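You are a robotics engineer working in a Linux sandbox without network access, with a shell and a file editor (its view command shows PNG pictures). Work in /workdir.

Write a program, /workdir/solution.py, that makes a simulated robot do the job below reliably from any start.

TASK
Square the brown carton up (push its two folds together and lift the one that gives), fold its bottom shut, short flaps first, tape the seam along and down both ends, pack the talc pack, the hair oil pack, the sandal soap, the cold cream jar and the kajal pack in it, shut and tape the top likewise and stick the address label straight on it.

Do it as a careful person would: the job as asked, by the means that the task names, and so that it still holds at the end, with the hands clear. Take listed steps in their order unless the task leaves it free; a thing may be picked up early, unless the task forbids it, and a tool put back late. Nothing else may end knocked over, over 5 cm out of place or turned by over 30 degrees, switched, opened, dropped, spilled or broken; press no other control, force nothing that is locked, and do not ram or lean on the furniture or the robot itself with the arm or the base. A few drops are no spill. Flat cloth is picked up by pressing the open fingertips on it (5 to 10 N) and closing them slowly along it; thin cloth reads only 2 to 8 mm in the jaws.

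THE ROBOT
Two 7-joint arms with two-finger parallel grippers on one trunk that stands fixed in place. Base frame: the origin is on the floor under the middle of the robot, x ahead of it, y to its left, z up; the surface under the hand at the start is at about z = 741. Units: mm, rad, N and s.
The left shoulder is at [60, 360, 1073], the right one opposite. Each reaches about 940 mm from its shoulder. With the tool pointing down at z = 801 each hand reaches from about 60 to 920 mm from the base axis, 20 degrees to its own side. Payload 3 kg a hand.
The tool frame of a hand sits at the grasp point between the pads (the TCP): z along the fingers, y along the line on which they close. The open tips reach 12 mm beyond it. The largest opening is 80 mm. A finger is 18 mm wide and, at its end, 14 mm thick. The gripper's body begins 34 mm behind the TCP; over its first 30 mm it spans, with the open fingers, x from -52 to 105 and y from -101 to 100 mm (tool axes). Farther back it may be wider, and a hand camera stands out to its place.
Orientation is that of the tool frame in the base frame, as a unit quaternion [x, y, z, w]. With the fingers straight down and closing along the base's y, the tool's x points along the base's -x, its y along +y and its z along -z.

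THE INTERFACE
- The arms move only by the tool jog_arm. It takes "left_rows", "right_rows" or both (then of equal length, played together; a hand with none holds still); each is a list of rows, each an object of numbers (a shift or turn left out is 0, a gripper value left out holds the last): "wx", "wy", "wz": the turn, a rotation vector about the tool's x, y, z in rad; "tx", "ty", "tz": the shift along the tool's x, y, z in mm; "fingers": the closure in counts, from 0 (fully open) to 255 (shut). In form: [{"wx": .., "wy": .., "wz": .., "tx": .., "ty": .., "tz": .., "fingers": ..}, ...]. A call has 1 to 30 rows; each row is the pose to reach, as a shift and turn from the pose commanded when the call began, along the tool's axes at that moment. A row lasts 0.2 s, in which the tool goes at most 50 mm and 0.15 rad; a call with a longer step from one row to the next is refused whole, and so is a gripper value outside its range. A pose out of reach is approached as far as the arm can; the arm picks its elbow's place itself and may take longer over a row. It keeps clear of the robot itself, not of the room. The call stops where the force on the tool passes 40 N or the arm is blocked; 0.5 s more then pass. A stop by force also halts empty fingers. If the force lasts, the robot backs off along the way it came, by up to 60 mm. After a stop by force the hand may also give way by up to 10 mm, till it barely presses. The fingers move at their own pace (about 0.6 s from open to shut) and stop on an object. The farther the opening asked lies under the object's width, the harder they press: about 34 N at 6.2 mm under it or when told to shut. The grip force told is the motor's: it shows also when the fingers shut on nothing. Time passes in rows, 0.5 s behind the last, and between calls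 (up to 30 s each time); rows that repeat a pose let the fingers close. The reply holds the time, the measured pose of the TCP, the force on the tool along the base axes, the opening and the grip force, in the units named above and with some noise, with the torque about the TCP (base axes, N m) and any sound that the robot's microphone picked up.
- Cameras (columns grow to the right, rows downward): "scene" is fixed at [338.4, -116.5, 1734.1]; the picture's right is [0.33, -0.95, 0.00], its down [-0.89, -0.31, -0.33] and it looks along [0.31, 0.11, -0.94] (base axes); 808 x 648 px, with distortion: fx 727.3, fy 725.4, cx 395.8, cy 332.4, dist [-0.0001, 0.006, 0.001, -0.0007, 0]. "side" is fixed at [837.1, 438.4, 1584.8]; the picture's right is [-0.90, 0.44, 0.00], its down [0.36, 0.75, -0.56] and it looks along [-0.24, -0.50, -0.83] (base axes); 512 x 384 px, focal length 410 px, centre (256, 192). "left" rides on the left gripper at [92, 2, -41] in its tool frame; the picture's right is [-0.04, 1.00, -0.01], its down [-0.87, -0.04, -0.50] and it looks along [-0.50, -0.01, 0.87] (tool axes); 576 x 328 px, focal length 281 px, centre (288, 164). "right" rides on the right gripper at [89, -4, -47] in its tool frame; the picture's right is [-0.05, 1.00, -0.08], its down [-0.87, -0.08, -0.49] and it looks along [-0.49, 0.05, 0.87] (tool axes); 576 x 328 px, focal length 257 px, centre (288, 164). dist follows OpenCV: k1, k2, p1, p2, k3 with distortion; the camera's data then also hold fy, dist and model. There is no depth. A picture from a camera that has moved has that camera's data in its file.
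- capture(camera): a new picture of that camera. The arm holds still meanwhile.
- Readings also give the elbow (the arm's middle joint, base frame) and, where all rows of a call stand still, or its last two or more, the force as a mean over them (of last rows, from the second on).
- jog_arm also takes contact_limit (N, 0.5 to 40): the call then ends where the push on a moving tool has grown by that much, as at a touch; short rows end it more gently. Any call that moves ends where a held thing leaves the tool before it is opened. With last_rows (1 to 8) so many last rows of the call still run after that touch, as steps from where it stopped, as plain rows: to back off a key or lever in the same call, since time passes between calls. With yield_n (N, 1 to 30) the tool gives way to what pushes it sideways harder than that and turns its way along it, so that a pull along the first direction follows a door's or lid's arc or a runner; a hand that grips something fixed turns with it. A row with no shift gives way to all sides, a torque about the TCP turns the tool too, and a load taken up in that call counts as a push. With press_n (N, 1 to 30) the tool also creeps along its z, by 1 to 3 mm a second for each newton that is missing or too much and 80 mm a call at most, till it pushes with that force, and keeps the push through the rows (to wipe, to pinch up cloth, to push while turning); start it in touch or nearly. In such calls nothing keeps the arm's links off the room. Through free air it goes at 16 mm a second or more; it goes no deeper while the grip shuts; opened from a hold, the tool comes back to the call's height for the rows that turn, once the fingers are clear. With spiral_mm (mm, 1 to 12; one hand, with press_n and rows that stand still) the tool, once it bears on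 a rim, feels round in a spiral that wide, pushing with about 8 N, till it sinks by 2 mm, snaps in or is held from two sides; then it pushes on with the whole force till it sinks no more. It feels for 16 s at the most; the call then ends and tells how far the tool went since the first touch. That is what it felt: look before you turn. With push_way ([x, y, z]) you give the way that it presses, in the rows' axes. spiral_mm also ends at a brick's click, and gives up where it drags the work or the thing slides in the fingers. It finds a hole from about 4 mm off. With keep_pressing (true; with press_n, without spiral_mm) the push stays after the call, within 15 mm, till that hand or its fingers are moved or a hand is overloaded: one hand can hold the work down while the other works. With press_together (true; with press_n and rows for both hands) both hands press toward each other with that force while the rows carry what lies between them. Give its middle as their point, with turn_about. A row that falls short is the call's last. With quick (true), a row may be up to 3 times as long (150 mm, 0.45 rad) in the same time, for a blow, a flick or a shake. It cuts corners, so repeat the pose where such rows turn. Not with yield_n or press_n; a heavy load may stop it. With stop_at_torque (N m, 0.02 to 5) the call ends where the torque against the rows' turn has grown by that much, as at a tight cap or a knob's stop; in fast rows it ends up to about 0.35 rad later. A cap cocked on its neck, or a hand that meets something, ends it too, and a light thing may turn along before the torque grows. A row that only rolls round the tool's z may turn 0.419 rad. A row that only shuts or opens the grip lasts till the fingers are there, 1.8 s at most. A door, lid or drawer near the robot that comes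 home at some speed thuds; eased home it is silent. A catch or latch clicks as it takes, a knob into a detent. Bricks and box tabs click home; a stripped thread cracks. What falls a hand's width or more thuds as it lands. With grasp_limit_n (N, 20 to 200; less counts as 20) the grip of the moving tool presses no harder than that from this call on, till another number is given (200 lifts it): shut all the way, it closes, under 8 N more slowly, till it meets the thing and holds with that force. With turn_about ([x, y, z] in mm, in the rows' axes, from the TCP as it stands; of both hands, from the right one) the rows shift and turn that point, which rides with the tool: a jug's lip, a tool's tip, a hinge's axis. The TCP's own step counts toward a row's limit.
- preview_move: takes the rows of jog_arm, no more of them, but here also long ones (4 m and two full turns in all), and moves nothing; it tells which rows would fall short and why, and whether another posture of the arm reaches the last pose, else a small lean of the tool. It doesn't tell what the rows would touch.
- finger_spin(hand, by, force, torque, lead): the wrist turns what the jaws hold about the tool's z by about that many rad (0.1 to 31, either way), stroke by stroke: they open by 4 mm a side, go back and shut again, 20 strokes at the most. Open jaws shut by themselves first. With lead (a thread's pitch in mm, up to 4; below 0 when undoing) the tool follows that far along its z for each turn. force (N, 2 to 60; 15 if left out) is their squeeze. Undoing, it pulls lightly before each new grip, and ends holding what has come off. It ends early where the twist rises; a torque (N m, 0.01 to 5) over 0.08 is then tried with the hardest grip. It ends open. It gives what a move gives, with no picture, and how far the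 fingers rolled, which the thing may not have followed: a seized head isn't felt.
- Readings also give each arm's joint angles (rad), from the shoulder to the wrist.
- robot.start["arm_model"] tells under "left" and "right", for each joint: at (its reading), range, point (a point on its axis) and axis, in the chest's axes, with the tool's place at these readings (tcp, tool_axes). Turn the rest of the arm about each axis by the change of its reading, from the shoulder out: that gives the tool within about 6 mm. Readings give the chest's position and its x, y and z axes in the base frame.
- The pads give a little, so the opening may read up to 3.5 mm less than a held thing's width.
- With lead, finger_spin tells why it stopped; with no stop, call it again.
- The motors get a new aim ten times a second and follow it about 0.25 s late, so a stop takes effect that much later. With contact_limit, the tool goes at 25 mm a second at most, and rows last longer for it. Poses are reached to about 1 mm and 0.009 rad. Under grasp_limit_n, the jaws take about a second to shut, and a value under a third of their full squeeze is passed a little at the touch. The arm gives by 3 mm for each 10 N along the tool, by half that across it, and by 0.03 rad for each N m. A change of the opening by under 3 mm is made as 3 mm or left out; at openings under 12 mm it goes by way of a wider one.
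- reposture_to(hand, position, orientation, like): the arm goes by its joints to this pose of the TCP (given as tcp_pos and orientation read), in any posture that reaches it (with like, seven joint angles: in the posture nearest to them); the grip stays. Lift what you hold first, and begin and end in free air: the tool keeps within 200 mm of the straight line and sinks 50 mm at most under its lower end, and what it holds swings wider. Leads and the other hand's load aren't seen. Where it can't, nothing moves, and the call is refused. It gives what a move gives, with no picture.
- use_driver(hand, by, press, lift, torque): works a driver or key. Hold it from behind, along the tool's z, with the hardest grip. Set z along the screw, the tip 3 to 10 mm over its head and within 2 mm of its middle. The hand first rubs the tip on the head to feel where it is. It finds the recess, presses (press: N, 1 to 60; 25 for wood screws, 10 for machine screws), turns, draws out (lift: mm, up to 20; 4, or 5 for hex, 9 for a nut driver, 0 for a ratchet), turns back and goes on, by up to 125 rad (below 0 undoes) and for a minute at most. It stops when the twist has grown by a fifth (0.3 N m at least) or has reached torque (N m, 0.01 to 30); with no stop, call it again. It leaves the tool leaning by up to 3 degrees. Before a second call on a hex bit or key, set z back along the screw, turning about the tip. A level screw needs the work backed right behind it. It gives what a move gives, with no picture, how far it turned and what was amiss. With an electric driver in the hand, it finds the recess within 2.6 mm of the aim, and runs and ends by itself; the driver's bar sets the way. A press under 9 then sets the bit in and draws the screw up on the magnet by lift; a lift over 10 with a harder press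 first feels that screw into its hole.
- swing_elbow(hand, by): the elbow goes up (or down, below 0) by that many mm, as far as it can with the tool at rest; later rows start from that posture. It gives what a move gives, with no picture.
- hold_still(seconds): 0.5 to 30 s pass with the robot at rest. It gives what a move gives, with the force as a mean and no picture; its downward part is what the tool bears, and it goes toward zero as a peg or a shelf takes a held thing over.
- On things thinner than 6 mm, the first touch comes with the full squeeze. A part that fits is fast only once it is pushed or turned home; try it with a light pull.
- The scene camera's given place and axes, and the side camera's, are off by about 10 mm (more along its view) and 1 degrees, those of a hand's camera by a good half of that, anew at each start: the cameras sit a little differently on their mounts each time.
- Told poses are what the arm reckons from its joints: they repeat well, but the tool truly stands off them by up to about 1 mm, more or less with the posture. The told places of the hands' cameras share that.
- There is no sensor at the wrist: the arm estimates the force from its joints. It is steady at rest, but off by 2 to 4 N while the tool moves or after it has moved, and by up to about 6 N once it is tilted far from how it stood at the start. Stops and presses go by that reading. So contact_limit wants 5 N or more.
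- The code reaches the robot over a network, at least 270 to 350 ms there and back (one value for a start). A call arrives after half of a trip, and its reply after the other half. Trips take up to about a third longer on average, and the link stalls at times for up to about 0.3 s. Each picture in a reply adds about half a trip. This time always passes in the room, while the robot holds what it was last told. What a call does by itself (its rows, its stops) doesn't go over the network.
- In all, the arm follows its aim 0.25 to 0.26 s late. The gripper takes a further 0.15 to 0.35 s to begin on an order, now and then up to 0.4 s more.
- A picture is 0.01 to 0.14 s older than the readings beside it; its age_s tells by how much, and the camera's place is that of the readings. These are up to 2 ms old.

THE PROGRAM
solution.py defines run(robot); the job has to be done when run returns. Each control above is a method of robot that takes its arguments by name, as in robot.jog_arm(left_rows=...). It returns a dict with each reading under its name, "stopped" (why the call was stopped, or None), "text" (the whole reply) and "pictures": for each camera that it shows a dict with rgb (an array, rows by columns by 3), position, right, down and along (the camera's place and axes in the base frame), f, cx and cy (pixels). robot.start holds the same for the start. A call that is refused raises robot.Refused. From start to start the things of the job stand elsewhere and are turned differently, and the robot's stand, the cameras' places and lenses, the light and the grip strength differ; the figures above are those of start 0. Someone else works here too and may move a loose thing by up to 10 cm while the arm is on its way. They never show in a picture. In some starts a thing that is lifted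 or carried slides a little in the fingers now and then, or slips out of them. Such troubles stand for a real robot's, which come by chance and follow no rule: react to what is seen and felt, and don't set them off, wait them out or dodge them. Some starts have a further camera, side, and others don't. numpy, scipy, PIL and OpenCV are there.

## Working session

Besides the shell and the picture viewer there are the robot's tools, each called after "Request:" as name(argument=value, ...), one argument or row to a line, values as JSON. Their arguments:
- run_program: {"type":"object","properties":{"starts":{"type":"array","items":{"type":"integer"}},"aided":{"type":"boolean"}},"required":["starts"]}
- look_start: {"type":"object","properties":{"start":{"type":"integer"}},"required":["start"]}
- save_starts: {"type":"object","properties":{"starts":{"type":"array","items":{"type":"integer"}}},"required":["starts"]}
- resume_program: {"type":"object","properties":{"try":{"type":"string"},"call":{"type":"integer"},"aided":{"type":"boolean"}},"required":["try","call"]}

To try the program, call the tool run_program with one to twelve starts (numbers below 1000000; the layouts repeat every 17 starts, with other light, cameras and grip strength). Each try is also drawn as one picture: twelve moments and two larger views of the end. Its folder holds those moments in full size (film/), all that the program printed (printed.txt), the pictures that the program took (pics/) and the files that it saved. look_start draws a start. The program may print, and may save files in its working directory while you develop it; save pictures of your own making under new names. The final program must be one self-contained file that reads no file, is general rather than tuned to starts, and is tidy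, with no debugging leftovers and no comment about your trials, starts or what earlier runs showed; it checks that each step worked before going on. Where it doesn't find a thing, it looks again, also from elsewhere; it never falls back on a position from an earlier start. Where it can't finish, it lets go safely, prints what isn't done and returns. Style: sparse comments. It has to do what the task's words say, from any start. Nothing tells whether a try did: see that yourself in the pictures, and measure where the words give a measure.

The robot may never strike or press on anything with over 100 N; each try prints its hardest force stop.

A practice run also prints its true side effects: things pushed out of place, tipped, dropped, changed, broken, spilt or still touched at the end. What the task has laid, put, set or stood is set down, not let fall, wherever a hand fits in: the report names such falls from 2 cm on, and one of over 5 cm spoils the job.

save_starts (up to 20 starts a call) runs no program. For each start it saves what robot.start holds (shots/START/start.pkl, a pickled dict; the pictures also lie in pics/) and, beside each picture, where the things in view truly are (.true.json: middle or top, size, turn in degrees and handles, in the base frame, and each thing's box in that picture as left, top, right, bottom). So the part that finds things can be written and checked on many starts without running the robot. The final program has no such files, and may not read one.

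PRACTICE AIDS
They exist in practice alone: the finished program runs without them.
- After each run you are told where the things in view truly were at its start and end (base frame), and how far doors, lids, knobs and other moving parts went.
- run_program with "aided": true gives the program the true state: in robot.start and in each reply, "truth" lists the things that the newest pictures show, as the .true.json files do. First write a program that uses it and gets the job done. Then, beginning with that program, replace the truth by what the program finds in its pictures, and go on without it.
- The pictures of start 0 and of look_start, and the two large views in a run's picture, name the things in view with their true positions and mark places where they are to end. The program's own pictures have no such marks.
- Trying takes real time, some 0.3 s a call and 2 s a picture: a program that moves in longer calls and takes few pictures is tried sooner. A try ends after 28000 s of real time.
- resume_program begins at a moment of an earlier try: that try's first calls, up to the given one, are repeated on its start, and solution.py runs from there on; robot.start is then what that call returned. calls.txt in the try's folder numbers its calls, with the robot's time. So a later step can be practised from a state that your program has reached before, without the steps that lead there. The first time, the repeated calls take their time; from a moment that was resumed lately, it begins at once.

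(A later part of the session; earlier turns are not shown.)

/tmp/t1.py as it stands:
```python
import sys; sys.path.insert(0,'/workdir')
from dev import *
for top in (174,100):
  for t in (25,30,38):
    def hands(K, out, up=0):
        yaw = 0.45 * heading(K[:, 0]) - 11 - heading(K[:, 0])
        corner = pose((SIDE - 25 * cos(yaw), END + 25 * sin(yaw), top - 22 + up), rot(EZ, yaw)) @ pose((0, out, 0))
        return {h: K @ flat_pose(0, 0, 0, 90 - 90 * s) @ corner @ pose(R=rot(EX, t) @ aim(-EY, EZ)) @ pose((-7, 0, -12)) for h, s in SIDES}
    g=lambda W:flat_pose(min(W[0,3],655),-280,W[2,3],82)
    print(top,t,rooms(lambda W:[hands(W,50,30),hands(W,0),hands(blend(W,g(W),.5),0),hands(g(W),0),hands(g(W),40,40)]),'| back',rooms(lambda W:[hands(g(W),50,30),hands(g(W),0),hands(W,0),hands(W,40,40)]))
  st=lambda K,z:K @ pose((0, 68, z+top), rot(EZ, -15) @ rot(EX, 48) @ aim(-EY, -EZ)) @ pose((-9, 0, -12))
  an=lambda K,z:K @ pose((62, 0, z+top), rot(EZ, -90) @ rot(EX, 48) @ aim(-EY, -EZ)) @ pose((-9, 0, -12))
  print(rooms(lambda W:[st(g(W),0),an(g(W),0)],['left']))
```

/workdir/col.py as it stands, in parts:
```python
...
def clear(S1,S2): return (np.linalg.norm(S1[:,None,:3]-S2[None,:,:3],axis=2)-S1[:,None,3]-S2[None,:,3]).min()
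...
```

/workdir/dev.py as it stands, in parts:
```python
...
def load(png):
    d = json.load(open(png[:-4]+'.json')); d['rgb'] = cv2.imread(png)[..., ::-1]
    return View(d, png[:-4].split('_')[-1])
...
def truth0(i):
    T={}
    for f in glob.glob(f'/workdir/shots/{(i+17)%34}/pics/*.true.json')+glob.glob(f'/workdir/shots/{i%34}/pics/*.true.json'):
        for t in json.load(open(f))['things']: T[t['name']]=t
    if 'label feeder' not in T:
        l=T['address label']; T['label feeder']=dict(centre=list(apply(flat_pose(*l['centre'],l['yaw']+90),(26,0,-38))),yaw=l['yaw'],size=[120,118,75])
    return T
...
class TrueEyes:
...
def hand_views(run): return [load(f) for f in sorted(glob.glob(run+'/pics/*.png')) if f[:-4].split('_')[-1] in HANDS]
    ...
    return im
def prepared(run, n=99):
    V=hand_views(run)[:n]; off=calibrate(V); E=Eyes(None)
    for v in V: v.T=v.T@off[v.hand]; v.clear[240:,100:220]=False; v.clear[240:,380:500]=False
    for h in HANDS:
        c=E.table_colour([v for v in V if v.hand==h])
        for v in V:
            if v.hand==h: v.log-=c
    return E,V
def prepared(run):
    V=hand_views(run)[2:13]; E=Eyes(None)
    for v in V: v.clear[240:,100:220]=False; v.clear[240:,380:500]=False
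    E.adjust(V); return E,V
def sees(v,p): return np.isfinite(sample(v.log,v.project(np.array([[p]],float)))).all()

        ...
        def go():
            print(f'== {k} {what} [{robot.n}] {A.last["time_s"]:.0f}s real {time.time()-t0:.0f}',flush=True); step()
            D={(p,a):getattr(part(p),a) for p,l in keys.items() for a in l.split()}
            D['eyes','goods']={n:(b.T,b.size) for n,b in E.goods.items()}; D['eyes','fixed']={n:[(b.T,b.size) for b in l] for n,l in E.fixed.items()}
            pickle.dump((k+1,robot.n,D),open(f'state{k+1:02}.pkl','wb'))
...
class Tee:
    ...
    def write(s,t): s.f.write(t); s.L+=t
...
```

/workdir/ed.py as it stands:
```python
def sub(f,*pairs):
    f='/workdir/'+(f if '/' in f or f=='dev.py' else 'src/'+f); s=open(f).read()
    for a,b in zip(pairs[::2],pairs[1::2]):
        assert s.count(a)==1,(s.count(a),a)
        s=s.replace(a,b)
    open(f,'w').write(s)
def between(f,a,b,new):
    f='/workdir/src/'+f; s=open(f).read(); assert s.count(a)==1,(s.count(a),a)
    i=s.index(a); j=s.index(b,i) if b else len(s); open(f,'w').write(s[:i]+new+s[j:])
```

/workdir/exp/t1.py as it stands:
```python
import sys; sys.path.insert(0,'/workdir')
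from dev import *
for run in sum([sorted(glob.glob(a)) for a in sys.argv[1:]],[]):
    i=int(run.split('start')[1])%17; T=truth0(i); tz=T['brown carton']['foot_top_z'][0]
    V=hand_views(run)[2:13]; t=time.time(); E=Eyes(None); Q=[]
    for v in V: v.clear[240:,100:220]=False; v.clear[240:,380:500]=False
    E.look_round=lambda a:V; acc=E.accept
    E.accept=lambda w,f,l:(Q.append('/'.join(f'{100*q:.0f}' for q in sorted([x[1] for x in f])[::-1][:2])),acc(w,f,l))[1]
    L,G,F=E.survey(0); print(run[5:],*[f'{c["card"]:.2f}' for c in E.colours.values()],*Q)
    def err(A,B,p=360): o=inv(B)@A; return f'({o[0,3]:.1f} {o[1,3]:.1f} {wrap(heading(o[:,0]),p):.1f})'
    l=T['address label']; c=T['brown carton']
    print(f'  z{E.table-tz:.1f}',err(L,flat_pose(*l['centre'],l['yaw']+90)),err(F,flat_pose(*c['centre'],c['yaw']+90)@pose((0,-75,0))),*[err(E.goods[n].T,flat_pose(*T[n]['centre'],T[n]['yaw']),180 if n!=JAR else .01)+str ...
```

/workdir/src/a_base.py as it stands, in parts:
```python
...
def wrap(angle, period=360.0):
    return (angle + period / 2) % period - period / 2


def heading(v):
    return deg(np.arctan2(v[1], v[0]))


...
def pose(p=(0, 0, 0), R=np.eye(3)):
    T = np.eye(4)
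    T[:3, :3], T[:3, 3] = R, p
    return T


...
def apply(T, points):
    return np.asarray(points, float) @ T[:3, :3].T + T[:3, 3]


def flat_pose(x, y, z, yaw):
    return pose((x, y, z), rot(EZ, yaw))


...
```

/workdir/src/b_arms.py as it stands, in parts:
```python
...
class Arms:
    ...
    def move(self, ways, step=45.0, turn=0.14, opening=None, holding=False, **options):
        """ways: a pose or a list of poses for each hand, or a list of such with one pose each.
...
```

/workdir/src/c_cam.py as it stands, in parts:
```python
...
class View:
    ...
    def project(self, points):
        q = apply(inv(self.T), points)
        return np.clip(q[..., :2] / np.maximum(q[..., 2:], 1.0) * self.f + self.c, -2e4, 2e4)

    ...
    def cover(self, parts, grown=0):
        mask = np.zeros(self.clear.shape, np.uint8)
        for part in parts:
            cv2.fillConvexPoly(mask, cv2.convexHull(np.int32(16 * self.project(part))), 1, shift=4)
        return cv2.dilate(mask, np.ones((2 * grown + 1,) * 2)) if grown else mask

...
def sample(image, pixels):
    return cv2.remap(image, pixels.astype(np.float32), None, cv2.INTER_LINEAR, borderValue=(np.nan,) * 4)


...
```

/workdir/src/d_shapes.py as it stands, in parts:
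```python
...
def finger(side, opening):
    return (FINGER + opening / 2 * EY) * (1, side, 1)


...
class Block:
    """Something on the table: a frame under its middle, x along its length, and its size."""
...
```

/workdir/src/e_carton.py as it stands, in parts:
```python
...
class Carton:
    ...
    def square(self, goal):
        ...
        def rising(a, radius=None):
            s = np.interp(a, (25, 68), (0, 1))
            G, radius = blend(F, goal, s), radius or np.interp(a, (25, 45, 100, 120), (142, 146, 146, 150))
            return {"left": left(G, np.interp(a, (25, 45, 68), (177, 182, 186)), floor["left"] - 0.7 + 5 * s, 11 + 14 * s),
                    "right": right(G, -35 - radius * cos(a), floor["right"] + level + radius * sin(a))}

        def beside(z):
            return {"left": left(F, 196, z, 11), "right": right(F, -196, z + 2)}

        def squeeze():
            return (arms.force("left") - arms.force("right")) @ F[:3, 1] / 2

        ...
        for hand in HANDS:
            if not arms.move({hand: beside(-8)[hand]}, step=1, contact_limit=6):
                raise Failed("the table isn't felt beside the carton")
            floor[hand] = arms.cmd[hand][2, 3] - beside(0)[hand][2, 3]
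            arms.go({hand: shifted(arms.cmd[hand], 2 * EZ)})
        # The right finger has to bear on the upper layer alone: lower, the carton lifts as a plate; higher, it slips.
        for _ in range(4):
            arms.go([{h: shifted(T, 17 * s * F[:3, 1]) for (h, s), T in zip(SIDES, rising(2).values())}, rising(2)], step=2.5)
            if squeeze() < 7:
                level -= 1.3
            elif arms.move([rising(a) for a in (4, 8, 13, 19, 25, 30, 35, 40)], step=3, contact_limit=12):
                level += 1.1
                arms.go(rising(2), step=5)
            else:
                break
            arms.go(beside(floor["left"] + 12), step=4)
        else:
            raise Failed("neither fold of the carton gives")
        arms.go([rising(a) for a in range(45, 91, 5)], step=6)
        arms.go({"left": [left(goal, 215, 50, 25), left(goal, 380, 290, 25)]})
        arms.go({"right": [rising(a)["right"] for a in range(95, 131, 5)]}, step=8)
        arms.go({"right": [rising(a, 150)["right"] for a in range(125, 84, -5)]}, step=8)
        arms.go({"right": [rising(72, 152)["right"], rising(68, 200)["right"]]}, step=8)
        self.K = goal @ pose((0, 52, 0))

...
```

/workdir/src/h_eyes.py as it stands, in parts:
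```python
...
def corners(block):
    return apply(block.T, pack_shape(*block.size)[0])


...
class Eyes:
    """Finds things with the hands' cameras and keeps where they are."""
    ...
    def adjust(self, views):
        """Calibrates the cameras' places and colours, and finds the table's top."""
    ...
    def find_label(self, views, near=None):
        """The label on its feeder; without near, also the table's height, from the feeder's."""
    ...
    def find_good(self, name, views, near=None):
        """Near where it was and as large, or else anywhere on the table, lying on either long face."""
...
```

View /workdir/v/a.png

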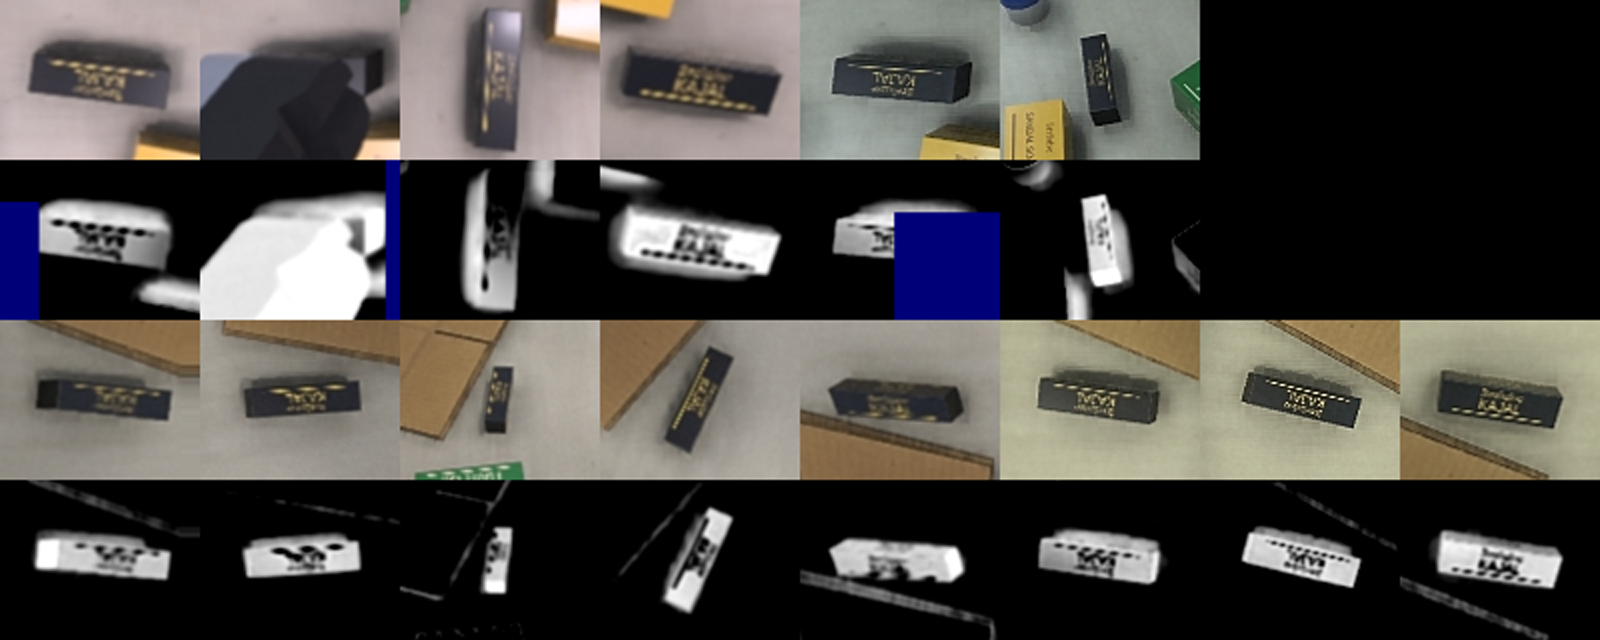

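Request:
run_program(
  starts=[13,104,113,34,37,39],
  aided=true,
)

```text
start 13: the program ran to its end; ended at 225 s after 96 calls; force stops 0; side effects: none; picture: runs/080_start13/film.png
truly, at the start (base frame, mm): brown carton middle [754.0, -189.0, 735.0], turned -78.0 degrees; talc pack middle [846.0, -1.0, 747.0], turned -8.0 degrees; brown carton inside top [713.0, -198.0, 811.0], turned -78.0 degrees; hair oil pack middle [584.0, 14.0, 750.0], turned 125.0 degrees; sandal soap middle [597.0, 115.0, 746.0], turned 62.0 degrees; cold cream jar middle [683.0, 210.0, 751.0], turned -65.0 degrees; kajal pack middle [746.0, -17.0, 742.0], turned -84.0 degrees; address label middle [827.0, 122.0, 808.0], turned -84.0 degrees; brown carton front bottom flap middle [670.0, -207.0, 735.0], turned to 0.0 degrees (shut 90.0, open 0.0); brown carton left bottom flap middle [666.0, -172.0, 741.0], turned to 0.0 degrees (shut 90.0, open 0.0); brown carton back bottom flap middle [701.0, -353.0, 744.0], turned to 0.0 degrees (shut 90.0, open 0.0); brown carton right bottom flap middle [712.0, -387.0, 737.0], turned to -0.0 degrees (shut 90.0, open 0.0); label feeder middle [853.0, 125.0, 770.0], turned -84.0 degrees; brown carton left wall middle [747.0, -155.0, 741.0], turned to 2.0 degrees (shut 90.0, open 0.0); brown carton back wall middle [785.0, -336.0, 744.0], turned to 178.0 degrees (shut 90.0, open 0.0); brown carton left top flap middle [828.0, -138.0, 741.0], turned to 0.0 degrees (shut 90.0, open 0.0)
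truly, at the end (base frame, mm): brown carton middle [673.0, -265.0, 735.0], turned -78.0 degrees; talc pack middle [846.0, -1.0, 747.0], turned -8.0 degrees; brown carton inside top [632.0, -273.0, 811.0], turned -78.0 degrees; hair oil pack middle [584.0, 14.0, 750.0], turned 125.0 degrees; sandal soap middle [597.0, 115.0, 746.0], turned 62.0 degrees; cold cream jar middle [683.0, 210.0, 751.0], turned -65.0 degrees; kajal pack middle [716.0, 18.0, 742.0], turned 25.0 degrees; address label middle [827.0, 122.0, 808.0], turned -84.0 degrees; brown carton back wall middle [696.0, -374.0, 839.0], turned to 138.2 degrees (shut 90.0, open 0.0); brown carton back bottom flap middle [611.0, -391.0, 839.0], turned to 0.0 degrees (shut 90.0, open 0.0); brown carton back top flap middle [780.0, -357.0, 838.0], turned to 0.1 degrees (shut 90.0, open 0.0); brown carton right wall middle [707.0, -428.0, 785.0], turned to 41.8 degrees (shut 90.0, open 0.0); brown carton right bottom flap middle [626.0, -445.0, 785.0], turned to 0.0 degrees (shut 90.0, open 0.0); brown carton right top flap middle [788.0, -412.0, 785.0], turned to -0.0 degrees (shut 90.0, open 0.0); brown carton left bottom flap middle [581.0, -227.0, 788.0], turned to 0.0 degrees (shut 90.0, open 0.0); brown carton left wall middle [662.0, -210.0, 788.0], turned to 41.8 degrees (shut 90.0, open 0.0)
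truly, parts that move: brown carton front bottom flap turns from 90 (shut) to 0 (open) degrees: 0 at the start, 0 to 1 on the way, 1 at the end; brown carton left bottom flap turns from 90 (shut) to 0 (open) degrees: 0 at the start, 0 to 0 on the way, 0 at the end; brown carton back bottom flap turns from 90 (shut) to 0 (open) degrees: 0 at the start, 0 to 0 on the way, 0 at the end; brown carton right bottom flap turns from 90 (shut) to 0 (open) degrees: -0 at the start, -0 to -0 on the way, 0 at the end; brown carton left wall turns from 90 (shut) to 0 (open) degrees: 2 at the start, 2 to 104.3 on the way, 41.8 at the end; brown carton back wall turns from 90 (shut) to 0 (open) degrees: 178 at the start, 75.7 to 178 on the way, 138.2 at the end; brown carton left top flap turns from 90 (shut) to 0 (open) degrees: 0 at the start, 0 to 0 on the way, 0 at the end; brown carton front top flap turns from 90 (shut) to 0 (open) degrees: 0 at the start, 0 to 1.2 on the way, 1.2 at the end
['== 2 square the carton up [44] 92s real 64']
ERR Failed("the carton's walls don't stay up")

start 104: the program ran to its end; ended at 206 s after 89 calls; force stops 0; side effects: the hand isn't clear of parcel; picture: runs/080_start104/film.png
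truly, at the start (base frame, mm): brown carton middle [727.0, -17.0, 732.0], turned -100.0 degrees; talc pack middle [886.0, 201.0, 744.0], turned -164.0 degrees; brown carton inside top [685.0, -10.0, 809.0], turned -100.0 degrees; hair oil pack middle [556.0, 155.0, 747.0], turned -70.0 degrees; sandal soap middle [542.0, 331.0, 743.0], turned 0.0 degrees; cold cream jar middle [632.0, 384.0, 748.0], turned 25.0 degrees; kajal pack middle [672.0, 253.0, 740.0], turned 150.0 degrees; address label middle [774.0, 313.0, 805.0], turned -83.0 degrees; brown carton back bottom flap middle [616.0, -150.0, 741.0], turned to 0.0 degrees (shut 90.0, open 0.0); brown carton right bottom flap middle [614.0, -185.0, 735.0], turned to -0.0 degrees (shut 90.0, open 0.0); brown carton back wall middle [701.0, -165.0, 741.0], turned to 178.0 degrees (shut 90.0, open 0.0); brown carton right wall middle [695.0, -200.0, 735.0], turned to 2.0 degrees (shut 90.0, open 0.0); brown carton front bottom flap middle [642.0, -3.0, 732.0], turned to 0.0 degrees (shut 90.0, open 0.0); brown carton left bottom flap middle [652.0, 31.0, 739.0], turned to 0.0 degrees (shut 90.0, open 0.0); brown carton left wall middle [733.0, 17.0, 739.0], turned to 2.0 degrees (shut 90.0, open 0.0); brown carton back top flap middle [786.0, -180.0, 741.0], turned to 0.0 degrees (shut 90.0, open 0.0)
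truly, at the end (base frame, mm): talc pack middle [886.0, 201.0, 744.0], turned -164.0 degrees; brown carton inside top [615.0, -210.0, 809.0], turned -81.0 degrees; hair oil pack middle [556.0, 155.0, 747.0], turned -70.0 degrees; sandal soap middle [542.0, 331.0, 743.0], turned 0.0 degrees; cold cream jar middle [632.0, 384.0, 748.0], turned 25.0 degrees; kajal pack middle [672.0, 253.0, 740.0], turned 150.0 degrees; address label middle [774.0, 313.0, 805.0], turned -83.0 degrees; brown carton right wall middle [686.0, -385.0, 743.0], turned to 8.3 degrees (shut 90.0, open 0.0); brown carton back wall middle [680.0, -350.0, 758.0], turned to 171.7 degrees (shut 90.0, open 0.0); brown carton left wall middle [651.0, -167.0, 747.0], turned to 8.3 degrees (shut 90.0, open 0.0); brown carton right bottom flap middle [604.0, -398.0, 743.0], turned to -0.0 degrees (shut 90.0, open 0.0); brown carton right top flap middle [767.0, -372.0, 743.0], turned to -0.0 degrees (shut 90.0, open 0.0); brown carton back bottom flap middle [595.0, -363.0, 757.0], turned to 0.0 degrees (shut 90.0, open 0.0); brown carton left top flap middle [733.0, -154.0, 747.0], turned to 0.0 degrees (shut 90.0, open 0.0); brown carton left bottom flap middle [570.0, -180.0, 747.0], turned to 0.0 degrees (shut 90.0, open 0.0); brown carton back top flap middle [765.0, -336.0, 757.0], turned to 0.0 degrees (shut 90.0, open 0.0)
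truly, parts that move: brown carton back bottom flap turns from 90 (shut) to 0 (open) degrees: 0 at the start, 0 to 0 on the way, 0 at the end; brown carton right bottom flap turns from 90 (shut) to 0 (open) degrees: -0 at the start, -0 to -0 on the way, -0 at the end; brown carton back wall turns from 90 (shut) to 0 (open) degrees: 178 at the start, 148 to 178 on the way, 171.7 at the end; brown carton right wall turns from 90 (shut) to 0 (open) degrees: 2 at the start, 2 to 32 on the way, 8.3 at the end; brown carton front bottom flap turns from 90 (shut) to 0 (open) degrees: 0 at the start, 0 to 0 on the way, 0 at the end; brown carton left bottom flap turns from 90 (shut) to 0 (open) degrees: 0 at the start, 0 to 0 on the way, 0 at the end; brown carton left wall turns from 90 (shut) to 0 (open) degrees: 2 at the start, 2 to 32 on the way, 8.3 at the end; brown carton back top flap turns from 90 (shut) to 0 (open) degrees: 0 at the start, 0 to 0 on the way, 0 at the end
['== 2 square the carton up [44] 88s real 58']
ERR Failed('neither fold of the carton gives')

start 113: the program ran to its end; ended at 184 s after 80 calls; force stops 0; side effects: the hand isn't clear of parcel oil; picture: runs/080_start113/film.png
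truly, at the start (base frame, mm): brown carton middle [766.0, -186.0, 735.0], turned -102.0 degrees; talc pack middle [652.0, 193.0, 749.0], turned -105.0 degrees; brown carton inside top [724.0, -178.0, 812.0], turned -102.0 degrees; hair oil pack middle [638.0, 47.0, 752.0], turned -121.0 degrees; sandal soap middle [746.0, 90.0, 748.0], turned -70.0 degrees; cold cream jar middle [760.0, 238.0, 751.0], turned 52.0 degrees; kajal pack middle [826.0, 2.0, 744.0], turned -104.0 degrees; address label middle [865.0, 155.0, 809.0], turned -71.0 degrees; brown carton back bottom flap middle [650.0, -315.0, 745.0], turned to 0.0 degrees (shut 90.0, open 0.0); brown carton right bottom flap middle [647.0, -351.0, 738.0], turned to -0.0 degrees (shut 90.0, open 0.0); brown carton front bottom flap middle [681.0, -169.0, 735.0], turned to 0.0 degrees (shut 90.0, open 0.0); brown carton left bottom flap middle [692.0, -135.0, 742.0], turned to 0.0 degrees (shut 90.0, open 0.0); brown carton back wall middle [735.0, -333.0, 745.0], turned to 178.0 degrees (shut 90.0, open 0.0); brown carton left wall middle [773.0, -152.0, 742.0], turned to 2.0 degrees (shut 90.0, open 0.0); brown carton back top flap middle [819.0, -351.0, 745.0], turned to 0.0 degrees (shut 90.0, open 0.0)
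truly, at the end (base frame, mm): brown carton middle [654.0, -243.0, 735.0], turned -81.0 degrees; talc pack middle [652.0, 193.0, 749.0], turned -105.0 degrees; brown carton inside top [612.0, -249.0, 812.0], turned -81.0 degrees; hair oil pack middle [638.0, 47.0, 752.0], turned -121.0 degrees; sandal soap middle [746.0, 90.0, 748.0], turned -70.0 degrees; cold cream jar middle [760.0, 238.0, 751.0], turned 52.0 degrees; kajal pack middle [826.0, 2.0, 744.0], turned -104.0 degrees; address label middle [865.0, 155.0, 809.0], turned -71.0 degrees; brown carton right wall middle [681.0, -426.0, 747.0], turned to 8.7 degrees (shut 90.0, open 0.0); brown carton back wall middle [676.0, -390.0, 762.0], turned to 171.3 degrees (shut 90.0, open 0.0); brown carton left wall middle [648.0, -207.0, 751.0], turned to 8.7 degrees (shut 90.0, open 0.0); brown carton right bottom flap middle [600.0, -438.0, 747.0], turned to -0.0 degrees (shut 90.0, open 0.0); brown carton left top flap middle [730.0, -195.0, 751.0], turned to 0.0 degrees (shut 90.0, open 0.0); brown carton back top flap middle [761.0, -377.0, 762.0], turned to 0.0 degrees (shut 90.0, open 0.0); brown carton back bottom flap middle [590.0, -403.0, 762.0], turned to 0.0 degrees (shut 90.0, open 0.0); brown carton left bottom flap middle [567.0, -220.0, 751.0], turned to 0.0 degrees (shut 90.0, open 0.0)
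truly, parts that move: brown carton back bottom flap turns from 90 (shut) to 0 (open) degrees: 0 at the start, 0 to 0 on the way, 0 at the end; brown carton right bottom flap turns from 90 (shut) to 0 (open) degrees: -0 at the start, -0 to -0 on the way, -0 at the end; brown carton front bottom flap turns from 90 (shut) to 0 (open) degrees: 0 at the start, 0 to 0.2 on the way, 0.2 at the end; brown carton left bottom flap turns from 90 (shut) to 0 (open) degrees: 0 at the start, 0 to 0 on the way, 0 at the end; brown carton back wall turns from 90 (shut) to 0 (open) degrees: 178 at the start, 148.9 to 178 on the way, 171.3 at the end; brown carton left wall turns from 90 (shut) to 0 (open) degrees: 2 at the start, 2 to 31.1 on the way, 8.7 at the end; brown carton back top flap turns from 90 (shut) to 0 (open) degrees: 0 at the start, 0 to 0 on the way, 0 at the end; brown carton left top flap turns from 90 (shut) to 0 (open) degrees: 0 at the start, 0 to 0 on the way, 0 at the end
['== 2 square the carton up [43] 85s real 58']
ERR Failed('neither fold of the carton gives')

start 34: the program ran to its end; ended at 60 s after 32 calls; force stops 0; side effects: none; picture: runs/080_start34/film.png
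truly, at the start (base frame, mm): brown carton middle [653.0, -157.0, 743.0], turned -77.0 degrees; talc pack middle [709.0, 51.0, 756.0], turned -160.0 degrees; brown carton inside top [612.0, -167.0, 820.0], turned -77.0 degrees; hair oil pack middle [850.0, 19.0, 759.0], turned 152.0 degrees; sandal soap middle [587.0, 30.0, 754.0], turned -2.0 degrees; cold cream jar middle [589.0, 223.0, 757.0], turned 78.0 degrees; kajal pack middle [625.0, 121.0, 751.0], turned 98.0 degrees; address label middle [821.0, 178.0, 816.0], turned -95.0 degrees; brown carton back bottom flap middle [603.0, -323.0, 752.0], turned to 0.0 degrees (shut 90.0, open 0.0); brown carton front bottom flap middle [569.0, -177.0, 743.0], turned to 0.0 degrees (shut 90.0, open 0.0); brown carton left bottom flap middle [565.0, -142.0, 750.0], turned to 0.0 degrees (shut 90.0, open 0.0); brown carton back wall middle [687.0, -303.0, 752.0], turned to 178.0 degrees (shut 90.0, open 0.0); brown carton left wall middle [645.0, -123.0, 750.0], turned to 2.0 degrees (shut 90.0, open 0.0); brown carton back top flap middle [771.0, -284.0, 752.0], turned to 0.0 degrees (shut 90.0, open 0.0); brown carton front top flap middle [737.0, -138.0, 743.0], turned to 0.0 degrees (shut 90.0, open 0.0); brown carton left top flap middle [725.0, -104.0, 750.0], turned to 0.0 degrees (shut 90.0, open 0.0)
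truly, at the end (base frame, mm): brown carton middle [653.0, -157.0, 743.0], turned -77.0 degrees; talc pack middle [709.0, 51.0, 756.0], turned -160.0 degrees; brown carton inside top [612.0, -167.0, 820.0], turned -77.0 degrees; hair oil pack middle [850.0, 19.0, 759.0], turned 152.0 degrees; sandal soap middle [587.0, 30.0, 754.0], turned -2.0 degrees; cold cream jar middle [589.0, 223.0, 757.0], turned 78.0 degrees; kajal pack middle [625.0, 121.0, 751.0], turned 98.0 degrees; address label middle [821.0, 178.0, 816.0], turned -95.0 degrees; brown carton right bottom flap middle [615.0, -356.0, 746.0], turned to -0.0 degrees (shut 90.0, open 0.0); brown carton back bottom flap middle [603.0, -323.0, 752.0], turned to 0.0 degrees (shut 90.0, open 0.0)
truly, parts that move: brown carton back bottom flap turns from 90 (shut) to 0 (open) degrees: 0 at the start, 0 to 0 on the way, 0 at the end; brown carton front bottom flap turns from 90 (shut) to 0 (open) degrees: 0 at the start, 0 to 0 on the way, 0 at the end; brown carton left bottom flap turns from 90 (shut) to 0 (open) degrees: 0 at the start, 0 to 0 on the way, 0 at the end; brown carton back wall turns from 90 (shut) to 0 (open) degrees: 178 at the start, 178 to 178 on the way, 178 at the end; brown carton left wall turns from 90 (shut) to 0 (open) degrees: 2 at the start, 2 to 2 on the way, 2 at the end; brown carton back top flap turns from 90 (shut) to 0 (open) degrees: 0 at the start, 0 to 0 on the way, 0 at the end; brown carton front top flap turns from 90 (shut) to 0 (open) degrees: 0 at the start, 0 to 0 on the way, 0 at the end; brown carton left top flap turns from 90 (shut) to 0 (open) degrees: 0 at the start, 0 to 0 on the way, 0 at the end
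['== 0 look over the table [0] 0s real 0']
ERR Unseen("the kajal pack isn't seen")

start 37: the program ran to its end; ended at 61 s after 33 calls; force stops 0; side effects: none; picture: runs/080_start37/film.png
truly, at the start (base frame, mm): brown carton middle [694.0, -178.0, 748.0], turned -99.0 degrees; talc pack middle [885.0, -43.0, 761.0], turned 102.0 degrees; brown carton inside top [652.0, -172.0, 825.0], turned -99.0 degrees; hair oil pack middle [642.0, 95.0, 764.0], turned -75.0 degrees; sandal soap middle [745.0, 52.0, 760.0], turned 32.0 degrees; cold cream jar middle [572.0, 109.0, 763.0], turned -142.0 degrees; kajal pack middle [554.0, -25.0, 756.0], turned -102.0 degrees; address label middle [851.0, 180.0, 822.0], turned -93.0 degrees; brown carton back bottom flap middle [586.0, -313.0, 757.0], turned to 0.0 degrees (shut 90.0, open 0.0); brown carton back wall middle [671.0, -326.0, 757.0], turned to 178.0 degrees (shut 90.0, open 0.0); brown carton front bottom flap middle [609.0, -165.0, 748.0], turned to 0.0 degrees (shut 90.0, open 0.0); brown carton back top flap middle [756.0, -340.0, 757.0], turned to 0.0 degrees (shut 90.0, open 0.0); brown carton left bottom flap middle [618.0, -131.0, 755.0], turned to 0.0 degrees (shut 90.0, open 0.0); brown carton left wall middle [699.0, -144.0, 755.0], turned to 2.0 degrees (shut 90.0, open 0.0); brown carton front top flap middle [779.0, -192.0, 748.0], turned to 0.0 degrees (shut 90.0, open 0.0); brown carton left top flap middle [781.0, -156.0, 755.0], turned to 0.0 degrees (shut 90.0, open 0.0)
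truly, at the end (base frame, mm): brown carton middle [694.0, -178.0, 748.0], turned -99.0 degrees; talc pack middle [885.0, -43.0, 761.0], turned 102.0 degrees; brown carton inside top [652.0, -172.0, 825.0], turned -99.0 degrees; hair oil pack middle [642.0, 95.0, 764.0], turned -75.0 degrees; sandal soap middle [745.0, 52.0, 760.0], turned 32.0 degrees; cold cream jar middle [572.0, 109.0, 763.0], turned -142.0 degrees; kajal pack middle [554.0, -25.0, 756.0], turned -102.0 degrees; address label middle [851.0, 180.0, 822.0], turned -93.0 degrees; brown carton right bottom flap middle [584.0, -348.0, 751.0], turned to -0.0 degrees (shut 90.0, open 0.0); brown carton back bottom flap middle [586.0, -313.0, 757.0], turned to 0.0 degrees (shut 90.0, open 0.0); brown carton back wall middle [671.0, -326.0, 757.0], turned to 178.0 degrees (shut 90.0, open 0.0)
truly, parts that move: brown carton back bottom flap turns from 90 (shut) to 0 (open) degrees: 0 at the start, 0 to 0 on the way, 0 at the end; brown carton back wall turns from 90 (shut) to 0 (open) degrees: 178 at the start, 178 to 178 on the way, 178 at the end; brown carton front bottom flap turns from 90 (shut) to 0 (open) degrees: 0 at the start, 0 to 0 on the way, 0 at the end; brown carton back top flap turns from 90 (shut) to 0 (open) degrees: 0 at the start, 0 to 0 on the way, 0 at the end; brown carton left bottom flap turns from 90 (shut) to 0 (open) degrees: 0 at the start, 0 to 0 on the way, 0 at the end; brown carton left wall turns from 90 (shut) to 0 (open) degrees: 2 at the start, 2 to 2 on the way, 2 at the end; brown carton front top flap turns from 90 (shut) to 0 (open) degrees: 0 at the start, 0 to 0 on the way, 0 at the end; brown carton left top flap turns from 90 (shut) to 0 (open) degrees: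 0 at the start, 0 to 0 on the way, 0 at the end
['== 0 look over the table [0] 0s real 0']
ERR Unseen("the kajal pack isn't seen")

start 39: the program ran to its end; ended at 207 s after 88 calls; force stops 0; side effects: the hand isn't clear of parcel; picture: runs/080_start39/film.png
truly, at the start (base frame, mm): brown carton middle [691.0, -49.0, 737.0], turned -92.0 degrees; talc pack middle [832.0, 181.0, 750.0], turned 18.0 degrees; brown carton inside top [649.0, -48.0, 814.0], turned -92.0 degrees; hair oil pack middle [704.0, 165.0, 753.0], turned -66.0 degrees; sandal soap middle [546.0, 186.0, 749.0], turned -97.0 degrees; cold cream jar middle [554.0, 363.0, 751.0], turned -12.0 degrees; kajal pack middle [608.0, 247.0, 745.0], turned 86.0 degrees; address label middle [777.0, 316.0, 810.0], turned -80.0 degrees; brown carton back bottom flap middle [601.0, -196.0, 746.0], turned to 0.0 degrees (shut 90.0, open 0.0); brown carton front bottom flap middle [605.0, -47.0, 737.0], turned to 0.0 degrees (shut 90.0, open 0.0); brown carton left bottom flap middle [610.0, -12.0, 743.0], turned to 0.0 degrees (shut 90.0, open 0.0); brown carton back wall middle [687.0, -199.0, 746.0], turned to 178.0 degrees (shut 90.0, open 0.0); brown carton left wall middle [692.0, -14.0, 743.0], turned to 2.0 degrees (shut 90.0, open 0.0); label feeder middle [803.0, 320.0, 773.0], turned -80.0 degrees; brown carton back top flap middle [773.0, -202.0, 746.0], turned to 0.0 degrees (shut 90.0, open 0.0); brown carton left top flap middle [775.0, -16.0, 743.0], turned to 0.0 degrees (shut 90.0, open 0.0)
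truly, at the end (base frame, mm): brown carton middle [654.0, -219.0, 737.0], turned -81.0 degrees; talc pack middle [832.0, 181.0, 750.0], turned 18.0 degrees; brown carton inside top [613.0, -226.0, 814.0], turned -81.0 degrees; hair oil pack middle [704.0, 165.0, 753.0], turned -66.0 degrees; sandal soap middle [546.0, 186.0, 749.0], turned -97.0 degrees; cold cream jar middle [554.0, 363.0, 751.0], turned -12.0 degrees; kajal pack middle [608.0, 247.0, 745.0], turned 86.0 degrees; address label middle [777.0, 316.0, 810.0], turned -80.0 degrees; brown carton back wall middle [678.0, -366.0, 764.0], turned to 171.3 degrees (shut 90.0, open 0.0); brown carton left wall middle [649.0, -184.0, 752.0], turned to 8.7 degrees (shut 90.0, open 0.0); brown carton back bottom flap middle [593.0, -379.0, 764.0], turned to 0.0 degrees (shut 90.0, open 0.0); brown carton left top flap middle [730.0, -170.0, 752.0], turned to 0.0 degrees (shut 90.0, open 0.0); brown carton left bottom flap middle [567.0, -197.0, 752.0], turned to 0.0 degrees (shut 90.0, open 0.0); brown carton back top flap middle [763.0, -352.0, 764.0], turned to 0.0 degrees (shut 90.0, open 0.0); brown carton front top flap middle [740.0, -205.0, 737.0], turned to 0.1 degrees (shut 90.0, open 0.0); brown carton front bottom flap middle [569.0, -233.0, 737.0], turned to 0.1 degrees (shut 90.0, open 0.0)
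truly, parts that move: brown carton back bottom flap turns from 90 (shut) to 0 (open) degrees: 0 at the start, 0 to 0 on the way, 0 at the end; brown carton front bottom flap turns from 90 (shut) to 0 (open) degrees: 0 at the start, 0 to 0.1 on the way, 0.1 at the end; brown carton left bottom flap turns from 90 (shut) to 0 (open) degrees: 0 at the start, 0 to 0 on the way, 0 at the end; brown carton back wall turns from 90 (shut) to 0 (open) degrees: 178 at the start, 140.2 to 178 on the way, 171.3 at the end; brown carton left wall turns from 90 (shut) to 0 (open) degrees: 2 at the start, 2 to 39.8 on the way, 8.7 at the end; brown carton back top flap turns from 90 (shut) to 0 (open) degrees: 0 at the start, 0 to 0 on the way, 0 at the end; brown carton left top flap turns from 90 (shut) to 0 (open) degrees: 0 at the start, 0 to 0 on the way, 0 at the end; brown carton front top flap turns from 90 (shut) to 0 (open) degrees: 0 at the start, 0 to 0.1 on the way, 0.1 at the end
['== 2 square the carton up [44] 90s real 60']
ERR Failed('neither fold of the carton gives')
```

```bash
cd /workdir; for s in 13 113 39; do echo "--- $s"; grep -v "^ *File\|^    \|Trace\|^dev\|^ERR" runs/080_start$s/log.txt | tail -n 7 | cut -c1-190; done; grep kajal runs/080_start3[47]/log.txt | grep see; sed -n 82,92p runs/080_start13/calls.txt
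```

```text
--- 13
   [57] see kajal pack 746 -17 96 [79 21 19] q82 e(0.4 0.3 -0.0)
  [63] 135.8 jog_arm  R [717.3  18.7 749.1] F[0.8 0.  0. ] w21.6 STOP stopped in row 5 (right hand): touch
   [68] see flat carton 695 -316 9 [1] q95 e(-1.8 -1.5 -0.3) dz1.3
  [74] 159.4 jog_arm  L [ 663.7 -112.   747.4] F[ 0.2 -0.8  0.3] w48.0 STOP stopped in row 14 (left hand): touch
  [76] 164.2 jog_arm  R [ 722.7 -483.8  756.1] F[-0.3 -1.2  2.2] w60.0 STOP stopped in row 14 (right hand): touch
  [79] 174.6 jog_arm  L [ 668.  -133.7  747.5] F[-0.3  2.2  2.5] w48.0 R [ 717.5 -464.4  833.7] F[ 0.7 -4.5  2.6] w60.4 STOP stopped in row 29 (left hand): touch
   [96] see carton 684 -320 12 [43] q88 e(-0.8 -1.1 0.1) a42 
--- 113
   [55] see flat carton 668 -315 8 [0] q91 e(0.7 -0.1 -0.2) dz-0.2
  [61] 121.2 jog_arm  L [ 640.5 -110.   747.5] F[-0.2  0.2  1.5] w48.1 STOP stopped in row 12 (left hand): touch
  [63] 124.6 jog_arm  R [ 688.2 -485.8  755.9] F[-2.7 -1.4  0.5] w59.9 STOP stopped in row 8 (right hand): touch
  [66] 134.2 jog_arm  L [ 642.8 -125.2  747.4] F[-1.7  3.8  4. ] w48.1 R [ 688.5 -462.3  824. ] F[ 0.1 -3.5 -2. ] w60.5 STOP stopped in row 25 (left hand): touch
  [70] 149.1 jog_arm  L [ 643.5 -128.5  747.6] F[0.5 3.8 3.7] w48.1 R [ 687.6 -458.6  827. ] F[-0.6 -3.9 -0.2] w60.5 STOP stopped in row 26 (left hand): touch
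  [74] 163.7 jog_arm  L [ 642.9 -127.9  747.5] F[-2.5  3.9  0.1] w48.1 R [ 686.9 -459.   826. ] F[-2.1 -3.3 -0.9] w60.5 STOP stopped in row 25 (left hand): touch
  [78] 178.2 jog_arm  L [ 644.  -125.3  747.5] F[-0.1  5.8  0.9] w48.1 R [ 687.7 -456.5  824.6] F[-2.  -3.5 -0.6] w60.2 STOP stopped in row 24 (left hand): touch
--- 39
   [63] see flat carton 666 -292 8 [2] q93 e(-1.8 0.4 -0.6) dz-1.9
  [69] 141.8 jog_arm  L [635.3 -87.3 748.3] F[-0.2  0.1 -1.1] w47.9 STOP stopped in row 10 (left hand): touch
  [71] 144.8 jog_arm  R [ 689.8 -463.   757.4] F[-1.4 -0.5 -0.6] w59.8 STOP stopped in row 5 (right hand): touch
  [74] 154.7 jog_arm  L [ 639.2 -103.4  748. ] F[-0.9  3.9 -0.5] w47.9 R [ 686.7 -439.1  827.6] F[ 1.8 -3.5 -0.5] w60.5 STOP stopped in row 26 (left hand): touch
  [78] 169.4 jog_arm  L [ 639.5 -100.5  748.2] F[-0.5  3.9  1. ] w47.9 R [ 687.6 -435.5  824.8] F[ 1.  -2.9  0.1] w60.1 STOP stopped in row 24 (left hand): touch
  [82] 185.5 jog_arm  L [ 640.8 -119.7  748.4] F[-1.   3.8 -0.5] w47.9 R [ 686.3 -438.5  844.5] F[ 1.1 -3.9  1.2] w60.1 STOP stopped in row 30 (left hand): touch
  [86] 201.0 jog_arm  L [ 638.6 -104.   748.2] F[0.3 2.4 1.6] w47.9 R [ 687.1 -432.9  827.7] F[-0.5 -4.2 -0.9] w60.5 STOP stopped in row 25 (left hand): touch
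runs/080_start34/log.txt:   [32] see kajal pack 568 408 181 [89 25 21] q53 e(291.8 16.2 83.1)
runs/080_start34/log.txt:dev.Unseen: the kajal pack isn't seen
runs/080_start34/log.txt:ERR Unseen("the kajal pack isn't seen")
runs/080_start37/log.txt:   [33] see kajal pack 556 -25 81 [81 24 19] q52 e(-0.0 2.4 3.0)
runs/080_start37/log.txt:dev.Unseen: the kajal pack isn't seen
runs/080_start37/log.txt:ERR Unseen("the kajal pack isn't seen")
82 184.1 s jog_arm
83 190.9 s jog_arm
84 192.6 s jog_arm
85 198.3 s jog_arm
86 200.9 s jog_arm
87 205.2 s jog_arm
88 209.6 s jog_arm
89 212.9 s jog_arm
90 214.0 s jog_arm
91 217.6 s reposture_to
92 219.1 s jog_arm
```

```bash
cd /workdir; python - <<'E'
from ed import *
sub('e_carton.py','s = np.interp(a, (25, 68), (0, 1))','s = np.interp(a, (33, 72), (0, 1))',
'floor["right"] + level + radius * sin(a))','floor["right"] + level * (1 - s) + s + radius * sin(a))',
'''            if squeeze() < 7:
                level -= 1.3
            elif arms.move([rising(a) for a in (4, 8, 13, 19, 25, 30, 35, 40)], step=3, contact_limit=12):
                level += 1.1
                arms.go(rising(2), step=5)
            else:
                break
            arms.go(beside(floor["left"] + 12), step=4)
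''','''            pushed = squeeze()
            stiff = pushed > 6 and (arms.move([rising(a) for a in (4, 8, 13, 19, 25, 30, 35)], step=3) or squeeze() > pushed + 7)
            print("   squeeze", level, pushed, squeeze())
            if not stiff and squeeze() > 6:
                break
            arms.go([rising(2), beside(floor["left"] + 12)], step=4)
            level += 1.1 if stiff else -1.3
''','range(45, 91, 5)','range(40, 91, 5)',
'np.interp(a, (25, 45, 100, 120), (142, 146, 146, 150))','np.interp(a, (35, 50, 100, 120), (142, 146, 146, 150))',
'np.interp(a, (25, 45, 68), (177, 182, 186))','np.interp(a, (35, 50, 68), (177, 182, 186))')
s=open('dev.py').read()
a=s.index('def prepared(run, n=99):'); b=s.index('def sees(')
s=s[:a]+'''def unfinger(run,V,opening=80):
    for v in V:
        M=pose((90,0,-44),DOWN.T@load(f'{run}/pics/000_{v.hand}.png').T[:3,:3])
        v.clear=v.cover([apply(v.T@inv(M),finger(s,opening)) for s in (1,-1)],14)==0
    return V
def prepared(run):
    V=unfinger(run,hand_views(run)[2:13]); E=Eyes(None)
    E.adjust(V); return E,V
'''+s[b:]
open('dev.py','w').write(s)
sub('exp/t1.py','V=hand_views(run)[2:13]','V=unfinger(run,hand_views(run)[2:13])','    for v in V: v.clear[240:,100:220]=False; v.clear[240:,380:500]=False\n','')
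E
cat > exp/t3.py <<'E'
import sys; sys.path.insert(0,'/workdir')
from dev import *
name=GOODS[int(sys.argv[1])]; rows=[]
for run in sum([sorted(glob.glob(a)) for a in sys.argv[2:]],[]):
    i=int(run.split('start')[1]); T=truth0(i%17); cache=f'v/cache{i}.pkl'
    if not os.path.exists(cache):
        E,V=prepared(run); E.find_label(V); pickle.dump((E.offset,E.tone,E.rim,E.top,E.table,[(b.T,b.size) for b in E.fixed['feeder']]),open(cache,'wb'))
    E=Eyes(None); E.offset,E.tone,E.rim,E.top,E.table,fd=pickle.load(open(cache,'rb')); E.fixed['feeder']=[Block(*b) for b in fd]
    V=unfinger(run,hand_views(run)[2:13])
    for v in V: v.T=v.T@E.offset[v.hand]; v.log=v.log-E.tone[v.hand]
    E.goods={n:Block(flat_pose(*T[n]['centre'][:2],E.table,T[n]['yaw']),T[n]['size']) for n in GOODS}; t=E.goods.pop(name); acc=E.accept; Q=[]
    E.accept=lambda w,f,l:(Q.append(' '.join(f'{n[0]:.0f},{n[1]:.0f}:{100*q:.0f}' for n,q in f)),acc(w,f,0))[1]
    b=E.find_good(name,V); o=inv(t.T)@b.T; print(run[5:],Q[0],f'| {o[0,3]:.1f} {o[1,3]:.1f} {wrap(heading(o[:,0]),180):.1f}',b.size-t.size,end=' single:')
    for v in V:
        p=v.project(corners(t))
        if np.isfinite(sample(np.where(v.clear,1,np.nan).astype(np.float32),p[None])).all():
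            Q.clear(); b=E.find_good(name,[v],Block(t.T@flat_pose(2,2,0,2),t.size)); o=inv(t.T)@b.T; print(f' q{Q[0].split(":")[1]}({o[0,3]:.0f},{o[1,3]:.0f},{wrap(heading(o[:,0]),180):.0f})',end='')
    print()
E
python exp/t3.py 4 'runs/080_*' 'runs/073_start10[03]'
```

```text
080_start104 673,253:96 673,253:96 | -0.8 -0.7 0.2 [-1.6  0.1 -0.3] single: q99(-1,-2,-0) q93(-1,-1,0) q100(-1,-1,0) q87(-1,0,0) q97(0,-1,0)
080_start113 827,2:96 827,2:96 | -0.6 0.5 0.1 [-1.5 -0.7 -1.4] single: q100(-2,-0,0) q100(-0,0,0) q100(-2,0,0) q100(-1,-0,-0) q72(1,3,3) q100(0,1,0) q100(-0,0,-0) q68(-0,3,6)
080_start13 747,-17:90 747,-17:90 | 0.6 1.0 -0.1 [-0.4 -0.7 -0.2] single: q64(-0,7,-0) q94(1,1,0) q80(1,4,-3) q100(0,0,0) q96(1,2,0) q98(0,1,-0) q100(2,1,-0)
080_start34 631,80:45 580,390:16 | -41.6 -0.4 -1.0 [2.1 1.3 0.7] single: q36(-1,-11,-18) q70(0,-1,0) q100(-0,-0,-0) q60(-1,-1,-2) q100(-1,-1,-0)
080_start37 556,-26:54 694,423:53 | 0.1 2.3 3.0 [-1.   0.5  0.3] single: q83(-2,-0,-1) q95(0,2,0) q46(-3,12,18) q67(1,7,-1) q54(3,6,-3)
080_start39 613,246:63 612,246:63 | -0.5 -4.6 0.8 [-1.6  3.1  0.6] single: q66(-1,-3,-0) q43(-0,-7,6) q86(-0,-5,1) q81(-2,-1,0) q88(1,-1,0)
073_start100 660,-152:79 821,361:47 | -0.6 -1.3 -0.6 [-1.5  1.  -0.1] single: q70(0,-2,-1) q70(0,-2,-1) q88(0,-2,0) q91(-1,-2,-0) q88(0,-0,0) q68(-1,-1,-0) q79(0,-1,-1) q98(-1,-0,-1) q75(-2,-1,-0) q79(-1,-1,-1)
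073_start103 582,22:97 582,22:97 | -0.2 -0.7 0.5 [-0.9 -0.6 -1.3] single: q92(-0,-1,1) q100(-1,-2,1) q100(-0,-1,1) q98(0,0,1) q88(-1,-1,1) q97(0,1,0) q100(-1,-1,0)
```

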